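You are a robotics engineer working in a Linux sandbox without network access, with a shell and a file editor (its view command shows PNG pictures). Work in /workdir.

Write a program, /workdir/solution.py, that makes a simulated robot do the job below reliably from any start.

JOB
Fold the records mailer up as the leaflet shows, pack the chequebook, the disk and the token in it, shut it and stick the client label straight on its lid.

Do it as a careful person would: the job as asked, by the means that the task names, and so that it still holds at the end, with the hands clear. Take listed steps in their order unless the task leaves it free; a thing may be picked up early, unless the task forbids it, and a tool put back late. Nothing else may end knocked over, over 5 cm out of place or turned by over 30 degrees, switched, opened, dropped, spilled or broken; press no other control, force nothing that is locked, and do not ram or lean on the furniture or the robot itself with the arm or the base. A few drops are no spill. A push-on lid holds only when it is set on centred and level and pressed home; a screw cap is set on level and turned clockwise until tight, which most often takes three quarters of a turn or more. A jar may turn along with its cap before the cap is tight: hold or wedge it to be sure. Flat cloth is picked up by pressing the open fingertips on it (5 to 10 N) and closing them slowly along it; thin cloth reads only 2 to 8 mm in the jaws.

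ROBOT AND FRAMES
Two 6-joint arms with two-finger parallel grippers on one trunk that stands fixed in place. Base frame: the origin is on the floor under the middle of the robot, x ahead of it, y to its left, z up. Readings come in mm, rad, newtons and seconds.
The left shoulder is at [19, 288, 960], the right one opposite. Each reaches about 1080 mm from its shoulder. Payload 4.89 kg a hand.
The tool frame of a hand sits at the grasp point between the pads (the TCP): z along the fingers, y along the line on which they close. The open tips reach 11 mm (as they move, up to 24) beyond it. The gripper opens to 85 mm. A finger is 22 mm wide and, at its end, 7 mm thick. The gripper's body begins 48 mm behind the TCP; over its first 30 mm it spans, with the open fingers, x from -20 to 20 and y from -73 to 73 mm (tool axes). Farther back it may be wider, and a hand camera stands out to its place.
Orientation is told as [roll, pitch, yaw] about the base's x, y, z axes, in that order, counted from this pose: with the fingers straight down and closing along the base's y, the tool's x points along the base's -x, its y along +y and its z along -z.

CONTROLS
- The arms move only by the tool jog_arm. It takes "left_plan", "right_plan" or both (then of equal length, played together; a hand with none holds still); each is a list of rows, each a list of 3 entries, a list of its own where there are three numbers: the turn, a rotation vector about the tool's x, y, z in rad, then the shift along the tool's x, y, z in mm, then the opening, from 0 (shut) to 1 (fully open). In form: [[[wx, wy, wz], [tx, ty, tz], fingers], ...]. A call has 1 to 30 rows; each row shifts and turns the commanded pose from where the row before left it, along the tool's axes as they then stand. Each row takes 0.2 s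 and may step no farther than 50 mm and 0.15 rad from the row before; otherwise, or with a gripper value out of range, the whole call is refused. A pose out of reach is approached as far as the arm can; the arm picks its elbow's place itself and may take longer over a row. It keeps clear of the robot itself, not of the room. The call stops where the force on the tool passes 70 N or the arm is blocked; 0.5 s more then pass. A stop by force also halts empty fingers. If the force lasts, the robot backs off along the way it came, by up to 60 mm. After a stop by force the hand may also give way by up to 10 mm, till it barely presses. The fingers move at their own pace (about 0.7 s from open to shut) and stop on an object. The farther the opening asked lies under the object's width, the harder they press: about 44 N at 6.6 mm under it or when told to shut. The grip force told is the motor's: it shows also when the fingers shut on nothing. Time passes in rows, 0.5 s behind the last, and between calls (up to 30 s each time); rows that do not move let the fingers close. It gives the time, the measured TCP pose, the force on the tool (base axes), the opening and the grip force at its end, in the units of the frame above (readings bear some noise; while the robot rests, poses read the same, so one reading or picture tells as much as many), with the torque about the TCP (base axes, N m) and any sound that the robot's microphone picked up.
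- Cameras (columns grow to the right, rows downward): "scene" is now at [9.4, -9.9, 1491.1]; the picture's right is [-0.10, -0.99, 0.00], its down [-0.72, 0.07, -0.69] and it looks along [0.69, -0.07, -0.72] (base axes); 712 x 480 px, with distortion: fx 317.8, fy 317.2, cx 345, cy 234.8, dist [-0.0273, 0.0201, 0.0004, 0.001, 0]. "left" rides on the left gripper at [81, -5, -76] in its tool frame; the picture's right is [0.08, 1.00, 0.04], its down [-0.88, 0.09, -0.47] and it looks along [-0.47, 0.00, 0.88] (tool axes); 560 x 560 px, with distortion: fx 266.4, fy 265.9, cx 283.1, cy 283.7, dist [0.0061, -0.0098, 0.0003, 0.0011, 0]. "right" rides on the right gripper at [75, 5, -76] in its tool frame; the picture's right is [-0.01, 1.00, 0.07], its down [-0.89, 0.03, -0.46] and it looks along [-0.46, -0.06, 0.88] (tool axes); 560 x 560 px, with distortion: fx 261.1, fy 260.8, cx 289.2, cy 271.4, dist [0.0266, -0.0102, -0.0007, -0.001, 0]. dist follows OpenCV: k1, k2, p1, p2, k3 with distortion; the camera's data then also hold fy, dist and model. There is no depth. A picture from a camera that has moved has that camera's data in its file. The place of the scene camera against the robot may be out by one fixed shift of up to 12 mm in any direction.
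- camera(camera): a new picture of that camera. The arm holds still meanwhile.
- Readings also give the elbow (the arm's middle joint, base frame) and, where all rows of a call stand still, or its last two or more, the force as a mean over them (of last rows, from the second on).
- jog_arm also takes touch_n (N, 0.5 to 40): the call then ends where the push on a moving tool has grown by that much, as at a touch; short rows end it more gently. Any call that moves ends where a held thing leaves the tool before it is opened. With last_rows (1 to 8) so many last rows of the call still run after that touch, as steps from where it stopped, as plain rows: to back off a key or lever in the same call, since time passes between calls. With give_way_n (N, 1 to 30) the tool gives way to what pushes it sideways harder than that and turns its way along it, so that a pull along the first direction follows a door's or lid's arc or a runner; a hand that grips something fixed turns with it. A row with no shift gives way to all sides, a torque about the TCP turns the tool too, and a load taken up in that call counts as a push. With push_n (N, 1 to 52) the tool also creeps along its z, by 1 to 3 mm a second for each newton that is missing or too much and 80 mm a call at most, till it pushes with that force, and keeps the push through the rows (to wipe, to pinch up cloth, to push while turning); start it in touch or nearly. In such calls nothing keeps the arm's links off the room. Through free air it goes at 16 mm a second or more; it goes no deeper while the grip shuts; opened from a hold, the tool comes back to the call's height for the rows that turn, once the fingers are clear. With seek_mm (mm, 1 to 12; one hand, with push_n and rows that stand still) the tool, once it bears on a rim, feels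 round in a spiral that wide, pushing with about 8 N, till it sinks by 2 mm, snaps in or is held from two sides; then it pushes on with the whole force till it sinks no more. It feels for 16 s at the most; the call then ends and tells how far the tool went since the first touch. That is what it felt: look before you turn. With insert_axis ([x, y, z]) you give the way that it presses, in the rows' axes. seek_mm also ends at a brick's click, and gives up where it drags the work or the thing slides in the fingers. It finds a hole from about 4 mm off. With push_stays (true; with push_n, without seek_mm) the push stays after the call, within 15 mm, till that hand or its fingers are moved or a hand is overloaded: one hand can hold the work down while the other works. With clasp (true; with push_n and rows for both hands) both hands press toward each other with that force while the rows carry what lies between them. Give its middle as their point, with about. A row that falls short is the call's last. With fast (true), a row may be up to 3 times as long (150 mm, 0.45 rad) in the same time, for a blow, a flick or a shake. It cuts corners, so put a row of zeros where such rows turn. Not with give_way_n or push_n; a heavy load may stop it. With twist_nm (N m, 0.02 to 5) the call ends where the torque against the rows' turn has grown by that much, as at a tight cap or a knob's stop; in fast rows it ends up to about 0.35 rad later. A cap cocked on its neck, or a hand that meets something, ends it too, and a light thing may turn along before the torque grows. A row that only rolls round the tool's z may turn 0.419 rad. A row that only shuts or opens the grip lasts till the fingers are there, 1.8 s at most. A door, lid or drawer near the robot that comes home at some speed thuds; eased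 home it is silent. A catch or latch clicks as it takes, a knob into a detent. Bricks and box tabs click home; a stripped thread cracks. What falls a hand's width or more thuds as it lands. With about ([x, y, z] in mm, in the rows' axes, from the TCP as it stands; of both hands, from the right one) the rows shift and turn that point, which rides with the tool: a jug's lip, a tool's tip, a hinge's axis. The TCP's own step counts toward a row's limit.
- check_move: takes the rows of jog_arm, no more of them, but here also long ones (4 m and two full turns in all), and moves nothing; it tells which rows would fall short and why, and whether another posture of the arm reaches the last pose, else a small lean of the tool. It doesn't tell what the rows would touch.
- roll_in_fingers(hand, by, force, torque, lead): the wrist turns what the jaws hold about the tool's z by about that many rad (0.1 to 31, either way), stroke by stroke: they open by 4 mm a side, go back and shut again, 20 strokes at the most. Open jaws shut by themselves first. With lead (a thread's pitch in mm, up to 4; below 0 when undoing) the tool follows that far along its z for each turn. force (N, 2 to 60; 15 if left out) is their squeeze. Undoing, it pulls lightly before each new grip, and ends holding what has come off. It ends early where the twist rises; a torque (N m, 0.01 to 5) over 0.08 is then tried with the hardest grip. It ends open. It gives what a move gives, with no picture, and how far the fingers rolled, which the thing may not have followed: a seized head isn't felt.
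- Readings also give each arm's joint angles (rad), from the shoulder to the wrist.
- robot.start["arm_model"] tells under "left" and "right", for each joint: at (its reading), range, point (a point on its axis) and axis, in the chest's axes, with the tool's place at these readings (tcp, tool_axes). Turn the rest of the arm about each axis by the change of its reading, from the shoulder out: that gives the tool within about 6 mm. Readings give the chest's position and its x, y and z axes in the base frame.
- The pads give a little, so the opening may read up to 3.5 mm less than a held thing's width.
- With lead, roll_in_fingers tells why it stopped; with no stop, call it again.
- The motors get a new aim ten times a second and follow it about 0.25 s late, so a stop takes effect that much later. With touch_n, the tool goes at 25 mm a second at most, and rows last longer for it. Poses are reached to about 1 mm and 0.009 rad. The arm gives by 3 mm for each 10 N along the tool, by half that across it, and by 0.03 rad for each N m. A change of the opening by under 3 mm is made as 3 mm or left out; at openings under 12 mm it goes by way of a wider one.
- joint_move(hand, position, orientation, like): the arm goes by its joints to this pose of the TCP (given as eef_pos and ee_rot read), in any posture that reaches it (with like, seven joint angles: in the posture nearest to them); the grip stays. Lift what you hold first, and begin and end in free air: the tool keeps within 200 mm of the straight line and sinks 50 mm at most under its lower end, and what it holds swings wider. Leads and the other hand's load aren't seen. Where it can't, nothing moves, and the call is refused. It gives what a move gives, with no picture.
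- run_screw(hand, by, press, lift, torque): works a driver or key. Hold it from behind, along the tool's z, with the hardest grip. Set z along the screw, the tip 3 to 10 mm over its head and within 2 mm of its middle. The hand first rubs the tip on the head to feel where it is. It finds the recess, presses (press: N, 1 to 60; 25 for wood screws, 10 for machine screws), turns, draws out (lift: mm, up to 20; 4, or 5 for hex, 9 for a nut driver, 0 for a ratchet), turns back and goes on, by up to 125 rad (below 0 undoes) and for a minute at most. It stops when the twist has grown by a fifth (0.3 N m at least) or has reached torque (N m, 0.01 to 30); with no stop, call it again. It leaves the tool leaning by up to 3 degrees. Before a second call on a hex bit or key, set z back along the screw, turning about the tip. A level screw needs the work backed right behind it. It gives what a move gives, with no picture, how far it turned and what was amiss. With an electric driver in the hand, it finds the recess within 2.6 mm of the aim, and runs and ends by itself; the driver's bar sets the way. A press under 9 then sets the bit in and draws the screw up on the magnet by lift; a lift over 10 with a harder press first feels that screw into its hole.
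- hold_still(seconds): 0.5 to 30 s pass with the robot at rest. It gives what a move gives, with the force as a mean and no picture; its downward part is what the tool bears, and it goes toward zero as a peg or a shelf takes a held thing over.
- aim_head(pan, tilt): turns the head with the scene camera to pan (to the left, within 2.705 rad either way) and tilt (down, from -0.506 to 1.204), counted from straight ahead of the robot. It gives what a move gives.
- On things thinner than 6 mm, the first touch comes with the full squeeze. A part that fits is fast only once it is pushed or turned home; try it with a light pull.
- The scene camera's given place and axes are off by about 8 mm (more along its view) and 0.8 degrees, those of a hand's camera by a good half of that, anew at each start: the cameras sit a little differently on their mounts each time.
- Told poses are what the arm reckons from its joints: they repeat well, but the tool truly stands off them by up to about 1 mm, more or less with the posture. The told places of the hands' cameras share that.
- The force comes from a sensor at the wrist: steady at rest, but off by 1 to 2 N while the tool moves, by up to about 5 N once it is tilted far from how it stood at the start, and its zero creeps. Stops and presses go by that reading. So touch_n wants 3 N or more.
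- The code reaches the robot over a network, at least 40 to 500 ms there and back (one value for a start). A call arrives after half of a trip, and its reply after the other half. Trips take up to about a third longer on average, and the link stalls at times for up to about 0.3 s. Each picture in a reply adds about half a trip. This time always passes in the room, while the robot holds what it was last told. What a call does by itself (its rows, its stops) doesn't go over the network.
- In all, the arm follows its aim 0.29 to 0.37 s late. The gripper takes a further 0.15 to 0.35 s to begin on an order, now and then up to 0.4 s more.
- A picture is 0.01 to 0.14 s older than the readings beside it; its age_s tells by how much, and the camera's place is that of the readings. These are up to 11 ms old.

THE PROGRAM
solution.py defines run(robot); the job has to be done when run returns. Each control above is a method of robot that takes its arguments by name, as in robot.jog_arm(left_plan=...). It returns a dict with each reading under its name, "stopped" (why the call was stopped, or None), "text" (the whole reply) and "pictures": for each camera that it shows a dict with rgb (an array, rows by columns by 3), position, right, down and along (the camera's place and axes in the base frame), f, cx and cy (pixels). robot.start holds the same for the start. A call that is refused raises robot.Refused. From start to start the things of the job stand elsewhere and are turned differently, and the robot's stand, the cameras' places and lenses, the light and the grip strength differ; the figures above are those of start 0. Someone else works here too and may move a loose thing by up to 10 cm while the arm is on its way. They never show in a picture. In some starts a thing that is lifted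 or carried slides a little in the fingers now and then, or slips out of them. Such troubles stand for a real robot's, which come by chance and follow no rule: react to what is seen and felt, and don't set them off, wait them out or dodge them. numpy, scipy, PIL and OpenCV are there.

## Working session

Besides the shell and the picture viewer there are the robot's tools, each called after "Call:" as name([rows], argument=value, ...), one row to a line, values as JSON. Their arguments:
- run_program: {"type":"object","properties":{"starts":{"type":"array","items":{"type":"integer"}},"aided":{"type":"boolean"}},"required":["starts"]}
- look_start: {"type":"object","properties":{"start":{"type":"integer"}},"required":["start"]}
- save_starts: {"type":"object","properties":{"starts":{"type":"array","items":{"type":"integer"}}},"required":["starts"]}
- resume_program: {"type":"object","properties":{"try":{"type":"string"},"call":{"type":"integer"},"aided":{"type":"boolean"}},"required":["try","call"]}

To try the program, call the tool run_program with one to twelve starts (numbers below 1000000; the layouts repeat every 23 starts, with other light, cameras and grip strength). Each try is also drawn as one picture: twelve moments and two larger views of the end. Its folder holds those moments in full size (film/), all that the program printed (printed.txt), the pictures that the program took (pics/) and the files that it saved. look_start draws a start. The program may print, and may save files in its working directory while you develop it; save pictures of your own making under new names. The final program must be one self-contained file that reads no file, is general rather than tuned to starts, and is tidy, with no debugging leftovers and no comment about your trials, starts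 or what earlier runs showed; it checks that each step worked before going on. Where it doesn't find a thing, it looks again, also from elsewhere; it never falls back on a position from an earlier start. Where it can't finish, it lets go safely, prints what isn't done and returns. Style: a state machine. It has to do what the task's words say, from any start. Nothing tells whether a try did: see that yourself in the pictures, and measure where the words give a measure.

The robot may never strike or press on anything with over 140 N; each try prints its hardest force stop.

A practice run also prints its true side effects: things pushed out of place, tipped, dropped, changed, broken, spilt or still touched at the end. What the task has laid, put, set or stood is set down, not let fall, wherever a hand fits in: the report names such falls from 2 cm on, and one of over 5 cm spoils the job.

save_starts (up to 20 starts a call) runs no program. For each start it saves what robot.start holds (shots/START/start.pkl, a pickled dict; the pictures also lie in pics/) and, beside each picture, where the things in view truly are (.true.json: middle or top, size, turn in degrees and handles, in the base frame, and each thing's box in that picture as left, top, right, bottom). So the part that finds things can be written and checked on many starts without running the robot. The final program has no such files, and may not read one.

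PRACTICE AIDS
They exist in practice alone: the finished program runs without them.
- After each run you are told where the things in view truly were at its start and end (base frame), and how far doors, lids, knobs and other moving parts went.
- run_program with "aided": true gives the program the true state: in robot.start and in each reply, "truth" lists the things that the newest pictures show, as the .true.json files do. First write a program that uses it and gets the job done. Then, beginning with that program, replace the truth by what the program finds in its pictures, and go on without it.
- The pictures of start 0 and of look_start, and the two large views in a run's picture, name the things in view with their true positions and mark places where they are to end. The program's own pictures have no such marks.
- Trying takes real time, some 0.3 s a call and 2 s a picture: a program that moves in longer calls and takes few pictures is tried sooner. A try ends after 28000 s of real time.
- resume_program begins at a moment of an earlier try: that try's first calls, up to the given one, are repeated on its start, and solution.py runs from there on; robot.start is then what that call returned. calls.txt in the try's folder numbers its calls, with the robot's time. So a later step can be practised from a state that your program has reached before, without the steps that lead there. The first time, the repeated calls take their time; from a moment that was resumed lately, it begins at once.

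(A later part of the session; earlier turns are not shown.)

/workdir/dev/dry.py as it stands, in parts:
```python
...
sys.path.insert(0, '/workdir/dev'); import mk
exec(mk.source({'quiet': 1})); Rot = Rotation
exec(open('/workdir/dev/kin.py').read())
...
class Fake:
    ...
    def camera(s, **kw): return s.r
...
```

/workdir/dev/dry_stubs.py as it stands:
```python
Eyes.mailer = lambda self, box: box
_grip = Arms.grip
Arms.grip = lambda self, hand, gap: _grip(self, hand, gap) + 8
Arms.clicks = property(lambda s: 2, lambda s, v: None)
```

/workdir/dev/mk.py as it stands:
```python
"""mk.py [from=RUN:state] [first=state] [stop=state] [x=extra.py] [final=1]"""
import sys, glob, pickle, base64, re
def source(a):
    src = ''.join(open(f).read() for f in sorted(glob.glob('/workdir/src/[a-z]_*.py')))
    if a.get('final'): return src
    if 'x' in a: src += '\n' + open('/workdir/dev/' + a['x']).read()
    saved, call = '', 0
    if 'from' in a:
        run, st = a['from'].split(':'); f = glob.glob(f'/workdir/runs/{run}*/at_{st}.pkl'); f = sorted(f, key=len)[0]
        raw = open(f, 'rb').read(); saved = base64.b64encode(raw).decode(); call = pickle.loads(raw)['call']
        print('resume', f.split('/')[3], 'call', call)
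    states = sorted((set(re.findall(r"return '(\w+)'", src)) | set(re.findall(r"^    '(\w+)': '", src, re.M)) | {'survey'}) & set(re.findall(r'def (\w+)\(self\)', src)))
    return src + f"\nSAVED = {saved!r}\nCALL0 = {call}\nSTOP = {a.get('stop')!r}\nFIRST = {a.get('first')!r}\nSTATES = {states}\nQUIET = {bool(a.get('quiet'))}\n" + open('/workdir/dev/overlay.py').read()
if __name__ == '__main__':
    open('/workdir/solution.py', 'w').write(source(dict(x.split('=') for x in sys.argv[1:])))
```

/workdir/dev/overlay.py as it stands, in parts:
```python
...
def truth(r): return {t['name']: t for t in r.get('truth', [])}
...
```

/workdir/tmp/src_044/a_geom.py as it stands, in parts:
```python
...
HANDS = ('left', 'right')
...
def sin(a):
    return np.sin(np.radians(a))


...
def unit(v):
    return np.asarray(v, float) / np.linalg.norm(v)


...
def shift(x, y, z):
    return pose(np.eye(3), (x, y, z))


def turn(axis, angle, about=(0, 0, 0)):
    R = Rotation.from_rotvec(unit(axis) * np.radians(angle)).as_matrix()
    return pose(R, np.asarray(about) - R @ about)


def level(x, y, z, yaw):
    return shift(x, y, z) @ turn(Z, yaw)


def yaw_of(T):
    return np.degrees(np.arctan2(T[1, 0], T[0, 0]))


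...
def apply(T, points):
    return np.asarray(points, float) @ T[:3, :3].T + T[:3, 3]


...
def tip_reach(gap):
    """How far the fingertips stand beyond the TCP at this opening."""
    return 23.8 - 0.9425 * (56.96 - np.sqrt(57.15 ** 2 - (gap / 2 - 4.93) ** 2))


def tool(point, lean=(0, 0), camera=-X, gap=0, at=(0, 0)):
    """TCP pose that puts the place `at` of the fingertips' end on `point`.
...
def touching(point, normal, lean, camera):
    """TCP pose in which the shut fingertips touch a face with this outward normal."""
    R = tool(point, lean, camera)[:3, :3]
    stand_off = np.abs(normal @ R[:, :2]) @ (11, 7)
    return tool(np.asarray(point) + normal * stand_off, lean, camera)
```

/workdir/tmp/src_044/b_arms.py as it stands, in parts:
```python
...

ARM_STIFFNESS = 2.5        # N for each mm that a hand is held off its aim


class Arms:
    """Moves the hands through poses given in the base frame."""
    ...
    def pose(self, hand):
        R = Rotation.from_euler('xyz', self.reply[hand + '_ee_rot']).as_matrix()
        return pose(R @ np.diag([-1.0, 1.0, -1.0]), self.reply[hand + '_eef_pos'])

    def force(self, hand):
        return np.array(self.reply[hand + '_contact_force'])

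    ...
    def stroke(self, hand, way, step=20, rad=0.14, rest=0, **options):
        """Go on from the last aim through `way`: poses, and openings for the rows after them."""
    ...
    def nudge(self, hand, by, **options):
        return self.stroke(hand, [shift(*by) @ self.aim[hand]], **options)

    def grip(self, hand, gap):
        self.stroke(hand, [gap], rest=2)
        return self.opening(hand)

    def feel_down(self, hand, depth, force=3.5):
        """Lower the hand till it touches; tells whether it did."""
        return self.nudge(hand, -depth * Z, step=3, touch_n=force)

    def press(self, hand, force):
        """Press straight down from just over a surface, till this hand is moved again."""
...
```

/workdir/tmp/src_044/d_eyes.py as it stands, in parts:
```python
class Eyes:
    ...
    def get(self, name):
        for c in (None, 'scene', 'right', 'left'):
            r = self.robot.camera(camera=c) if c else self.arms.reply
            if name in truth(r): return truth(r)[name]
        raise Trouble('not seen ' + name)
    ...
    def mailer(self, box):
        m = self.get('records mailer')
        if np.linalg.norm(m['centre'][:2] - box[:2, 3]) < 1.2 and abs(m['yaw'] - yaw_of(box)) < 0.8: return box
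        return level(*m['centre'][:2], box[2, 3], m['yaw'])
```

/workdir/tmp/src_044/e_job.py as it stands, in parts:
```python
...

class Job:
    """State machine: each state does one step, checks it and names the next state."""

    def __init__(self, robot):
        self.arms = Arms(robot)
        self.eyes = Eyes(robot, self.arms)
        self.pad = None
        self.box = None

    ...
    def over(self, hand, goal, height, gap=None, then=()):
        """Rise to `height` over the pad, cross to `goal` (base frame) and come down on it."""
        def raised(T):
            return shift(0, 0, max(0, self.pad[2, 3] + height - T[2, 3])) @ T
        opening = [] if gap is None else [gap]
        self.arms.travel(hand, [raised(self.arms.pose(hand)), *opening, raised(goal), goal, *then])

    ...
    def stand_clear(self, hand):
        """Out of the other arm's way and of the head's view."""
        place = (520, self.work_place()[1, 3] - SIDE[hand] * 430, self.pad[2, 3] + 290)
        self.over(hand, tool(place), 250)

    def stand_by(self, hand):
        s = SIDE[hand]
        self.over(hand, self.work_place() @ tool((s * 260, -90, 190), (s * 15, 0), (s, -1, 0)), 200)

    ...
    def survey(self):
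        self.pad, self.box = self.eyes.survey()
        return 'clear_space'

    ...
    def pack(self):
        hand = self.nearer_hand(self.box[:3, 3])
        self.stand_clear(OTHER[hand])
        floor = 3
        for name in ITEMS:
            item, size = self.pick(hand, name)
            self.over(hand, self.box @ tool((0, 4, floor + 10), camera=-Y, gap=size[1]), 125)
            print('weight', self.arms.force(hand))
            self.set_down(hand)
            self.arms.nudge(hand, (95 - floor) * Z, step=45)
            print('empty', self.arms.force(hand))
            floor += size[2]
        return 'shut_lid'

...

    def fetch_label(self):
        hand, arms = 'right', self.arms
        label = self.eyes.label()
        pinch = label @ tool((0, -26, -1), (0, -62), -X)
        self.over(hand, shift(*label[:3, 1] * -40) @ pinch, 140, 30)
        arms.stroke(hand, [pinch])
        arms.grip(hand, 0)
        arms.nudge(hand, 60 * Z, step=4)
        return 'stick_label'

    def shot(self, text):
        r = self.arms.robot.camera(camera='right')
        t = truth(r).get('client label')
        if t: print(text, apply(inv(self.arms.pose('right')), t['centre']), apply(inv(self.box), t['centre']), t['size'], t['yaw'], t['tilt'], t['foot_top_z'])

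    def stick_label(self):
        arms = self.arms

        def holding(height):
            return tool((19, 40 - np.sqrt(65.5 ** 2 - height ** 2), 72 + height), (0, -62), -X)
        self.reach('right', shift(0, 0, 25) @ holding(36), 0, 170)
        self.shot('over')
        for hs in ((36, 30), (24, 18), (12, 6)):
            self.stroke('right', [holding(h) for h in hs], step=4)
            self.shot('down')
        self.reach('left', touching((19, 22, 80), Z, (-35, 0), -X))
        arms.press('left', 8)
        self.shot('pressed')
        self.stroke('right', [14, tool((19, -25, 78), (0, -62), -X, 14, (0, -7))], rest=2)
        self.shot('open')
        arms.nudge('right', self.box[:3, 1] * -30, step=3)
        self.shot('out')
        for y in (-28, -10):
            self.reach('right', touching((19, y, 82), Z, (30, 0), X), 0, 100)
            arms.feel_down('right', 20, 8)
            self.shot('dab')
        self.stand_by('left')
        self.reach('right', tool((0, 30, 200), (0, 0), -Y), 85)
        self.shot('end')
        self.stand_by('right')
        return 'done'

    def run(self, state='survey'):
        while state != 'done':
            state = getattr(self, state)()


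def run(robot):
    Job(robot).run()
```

View /workdir/tmp/a.png

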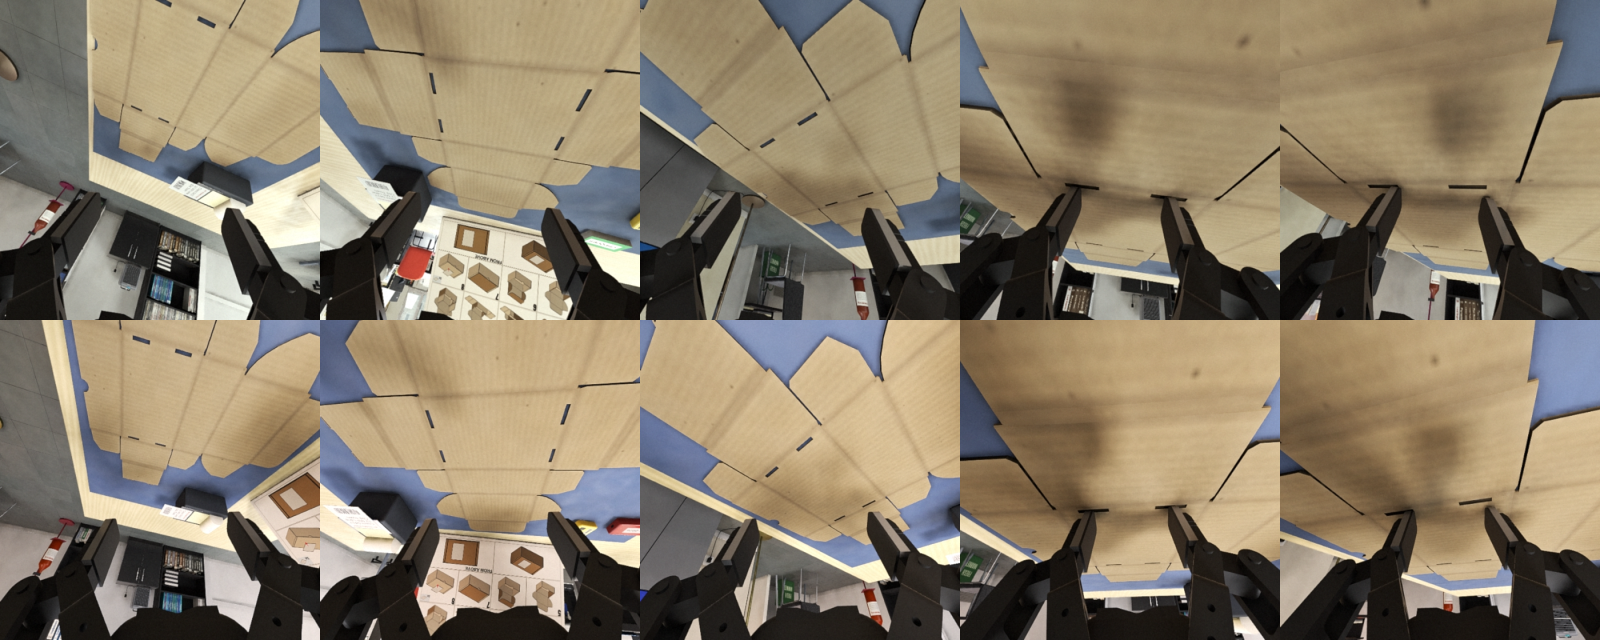

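```bash
cd /workdir; cat > tmp/ed.py <<'E'
import re
s=open('src/e_job.py').read()
a=s.index("    def fetch_label(self):"); b=s.index("    def run(self, state")
s=s[:a]+'''    def fetch_label(self):
        """Pinch the label's free end, aslant where the arm would not reach otherwise, and peel it off upward."""
        hand, arms = 'right', self.arms
        label = self.eyes.label()
        for self.slant in range(0, 41, 5):
            pinch = label @ label_pinch((0, -26, -1), self.slant)
            if np.linalg.norm(apply(pinch, WRIST)[:2] - arms.base[hand]) < WRIST_REACH:
                break
        self.over(hand, shift(*label[:3, 1] * -40) @ pinch, 140, 30)
        self.eyes.label()
        arms.stroke(hand, [pinch])
        arms.grip(hand, 0)
        arms.nudge(hand, 60 * Z, step=4)
        return 'stick_label'

    def stick_label(self):
        arms, lowest = self.arms, 6 + 5 * sin(self.slant)

        def holding(height, gap=0):
            return label_pinch((19, 40 - np.sqrt(65.5 ** 2 - height ** 2), 72 + height), self.slant, gap)
        self.reach('right', shift(0, 0, 25) @ holding(36), 0, 170)
        self.box = self.eyes.mailer(self.box)
        self.stroke('right', [holding(h) for h in np.linspace(36, lowest, 6)], step=4)
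        self.reach('left', touching((19, 22, 80), Z, (-35, 10), -X))
        arms.press('left', 8)
        self.stroke('right', [14, holding(lowest, 14)], rest=2)
        arms.nudge('right', self.box[:3, 1] * -34, step=3)
        self.stand_by('left')
        return 'press_label'

    def press_label(self):
        for y in (30, 10, -10, -30):
            self.reach('right', tool((19, y, 80), camera=-Y, gap=30), 30, 100)
            self.arms.feel_down('right', 16, 5)
            self.arms.nudge('right', -3 * Z, step=2, rest=1)
        self.stand_by('right')
        self.eyes.mailer(self.box)
        return 'done'

'''+s[b:]
s=s.replace('''class Job:''','''def label_pinch(point, slant, gap=0):
    """The lower fingertip under the label at `point`; the hand is swung by `slant` in the plane of its pads."""
    return tool(point, (0, -62), -X, gap, (0, -gap / 2)) @ turn(Y, -slant, (0, 0, tip_reach(gap)))


class Job:''')
s=s.replace("            print('weight', self.arms.force(hand))\n","").replace("            print('empty', self.arms.force(hand))\n","")
open('src/e_job.py','w').write(s)
s=open('src/b_arms.py').read()
s=s.replace("held off its aim\n","held off its aim\nWRIST = (0, 0, -242)       # in the tool's frame\nWRIST_REACH = 860          # from the arm's base, at desk height\n")
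open('src/b_arms.py','w').write(s)
E
python3 tmp/ed.py
cat > dev/x_rec.py <<'E'
REC = []
def record(eyes, tag, cams=('scene', 'left', 'right')):
    d = {}; pics = {}
    for c in cams:
        r = eyes.robot.camera(camera=c); d.update(truth(r))
        if 'pictures' in r and c in r['pictures']:
            p = dict(r['pictures'][c]); p['png'] = cv2.imencode('.png', p.pop('rgb'))[1]; pics[c] = p
    f = sys._getframe(); names = []
    while f:
        if isinstance(f.f_locals.get('self'), Job) and f.f_code.co_name != 'run': names.append(f.f_code.co_name)
        f = f.f_back
    pickle.dump(dict(tag=tag, where=names, pics=pics, truth=d, poses={h: eyes.arms.pose(h) for h in HANDS}, gaps=dict(eyes.arms.gap), n=eyes.robot.n), open(f'rec_{eyes.robot.n:03d}.pkl', 'wb'))
    return d
def _mailer(self, box):
    m = record(self, 'mailer').get('records mailer') or self.get('records mailer')
    if np.linalg.norm(m['centre'][:2] - box[:2, 3]) < 1.2 and abs(m['yaw'] - yaw_of(box)) < 0.8: return box
    return level(*m['centre'][:2], box[2, 3], m['yaw'])
Eyes.mailer = _mailer
def _item(self, name):
    t = record(self, name).get(name) or self.get(name)
    return level(*t['centre'][:2], t['centre'][2] - t['size'][2] / 2, t['yaw']), t['size']
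Eyes.item = _item
_label = Eyes.label
def _lab(self):
    record(self, 'label'); return _label(self)
Eyes.label = _lab
def viewpoint(job, hand, target, distance, lean, swing, roll):
    home = unit([*(job.arms.base[hand] - target[:2]), 0])
    side = apply(turn(Z, swing), home)
    return tool(target, np.degrees(np.arctan(np.tan(np.radians(lean)) * side[:2])), apply(turn(Z, roll), home)) @ shift(0, 0, -distance)
def _survey(self):
    self.pad, self.box = self.eyes.survey()
    mid = apply(self.box, (0, 70, 0))
    self.stand_clear('left')
    for v in ((330, 20, 0, 0), (300, 30, 50, 75), (300, 30, -50, -75)):
        self.over('right', viewpoint(self, 'right', mid, *v), 250); record(self.eyes, 'survey', ['right'])
    self.stand_clear('right')
    for v in ((400, 42, 0, 0), (400, 42, 20, 70)):
        self.over('left', viewpoint(self, 'left', mid, *v), 250); record(self.eyes, 'survey', ['left'])
    self.stand_clear('left'); record(self.eyes, 'survey')
    return 'clear_space'
Job.survey = _survey
_reach = Job.reach
def reach(self, *a, **k):
    _reach(self, *a, **k)
    if sys._getframe(1).f_code.co_name in ('hold_base', 'fetch_blank', 'raise_side', 'square_walls', 'roll_over', 'hold_wall', 'fold_wing', 'fold_tuck_flap', 'shut_lid'): record(self.eyes, 'near')
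Job.reach = reach
_sd = Job.set_down
def sd(self, hand):
    if sys._getframe(1).f_code.co_name == 'pack': record(self.eyes, 'near')
    _sd(self, hand)
Job.set_down = sd
E
sed -i "s/exec(mk.source({'quiet': 1}))/import os; os.makedirs('\/tmp\/dry', exist_ok=True); os.chdir('\/tmp\/dry'); exec(mk.source({'quiet': 1, **({'x': os.environ['X']} if 'X' in os.environ else {})}))/" dev/dry.py
cat >> dev/dry_stubs.py <<'E'
def record(eyes, tag, cams=None): return truth(eyes.robot.start)
E
time X=x_rec.py python3 dev/dry.py
```

```text
stretch left raise_back_wall:12 3 starts; worst 0.22@6 0.25@3 0.3@0
near press_tabs_home:7<lock_right_wall:3 23 starts; worst 139@0 139@1 139@2
near press_tabs_home:8<lock_right_wall:3 23 starts; worst 139@0 139@1 139@2
near press_tabs_home:10<lock_right_wall:3 23 starts; worst 140@0 140@1 140@2
near press_tabs_home:11<lock_right_wall:3 23 starts; worst 143@0 143@1 143@2
near press_tabs_home:17<lock_right_wall:3 23 starts; worst 136@22 140@7 141@0
near press_tabs_home:7<lock_left_wall:2 23 starts; worst 139@0 139@1 139@2
near press_tabs_home:8<lock_left_wall:2 23 starts; worst 139@0 139@1 139@2
near press_tabs_home:10<lock_left_wall:2 23 starts; worst 140@0 140@1 140@2
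near press_tabs_home:11<lock_left_wall:2 23 starts; worst 143@0 143@1 143@2
near press_tabs_home:17<lock_left_wall:2 23 starts; worst 141@0 141@1 141@2
limit2 right clear_space:6 2 starts; worst 0.03@7 0.04@22
limit2 right set_down:1<sd:2 2 starts; worst 0.01@7 0.03@22
limit2 right pick:3<clear_space:5 2 starts; worst 0.07@7 0.07@22
near roll_over:17<roll_right_wall:1 2 starts; worst 139@22 145@7
near lock_right_wall:1 2 starts; worst 138@22 144@7
near press_tabs_home:6<lock_right_wall:3 2 starts; worst 132@22 139@7
stretch right pack:6 1 starts; worst 0.27@14
low right fetch_label:8 1 starts; worst 92@22
low right fetch_label:10 1 starts; worst 90@22
low right fetch_label:12 1 starts; worst 94@22
low right stick_label:7 1 starts; worst 94@22
low right stick_label:11 1 starts; worst 100@22
real	0m17.214s
user	0m32.596s
sys	0m0.146s
```

```bash
cd /workdir; python3 dev/mk.py x=x_rec.py
```

```text
(no output)
```

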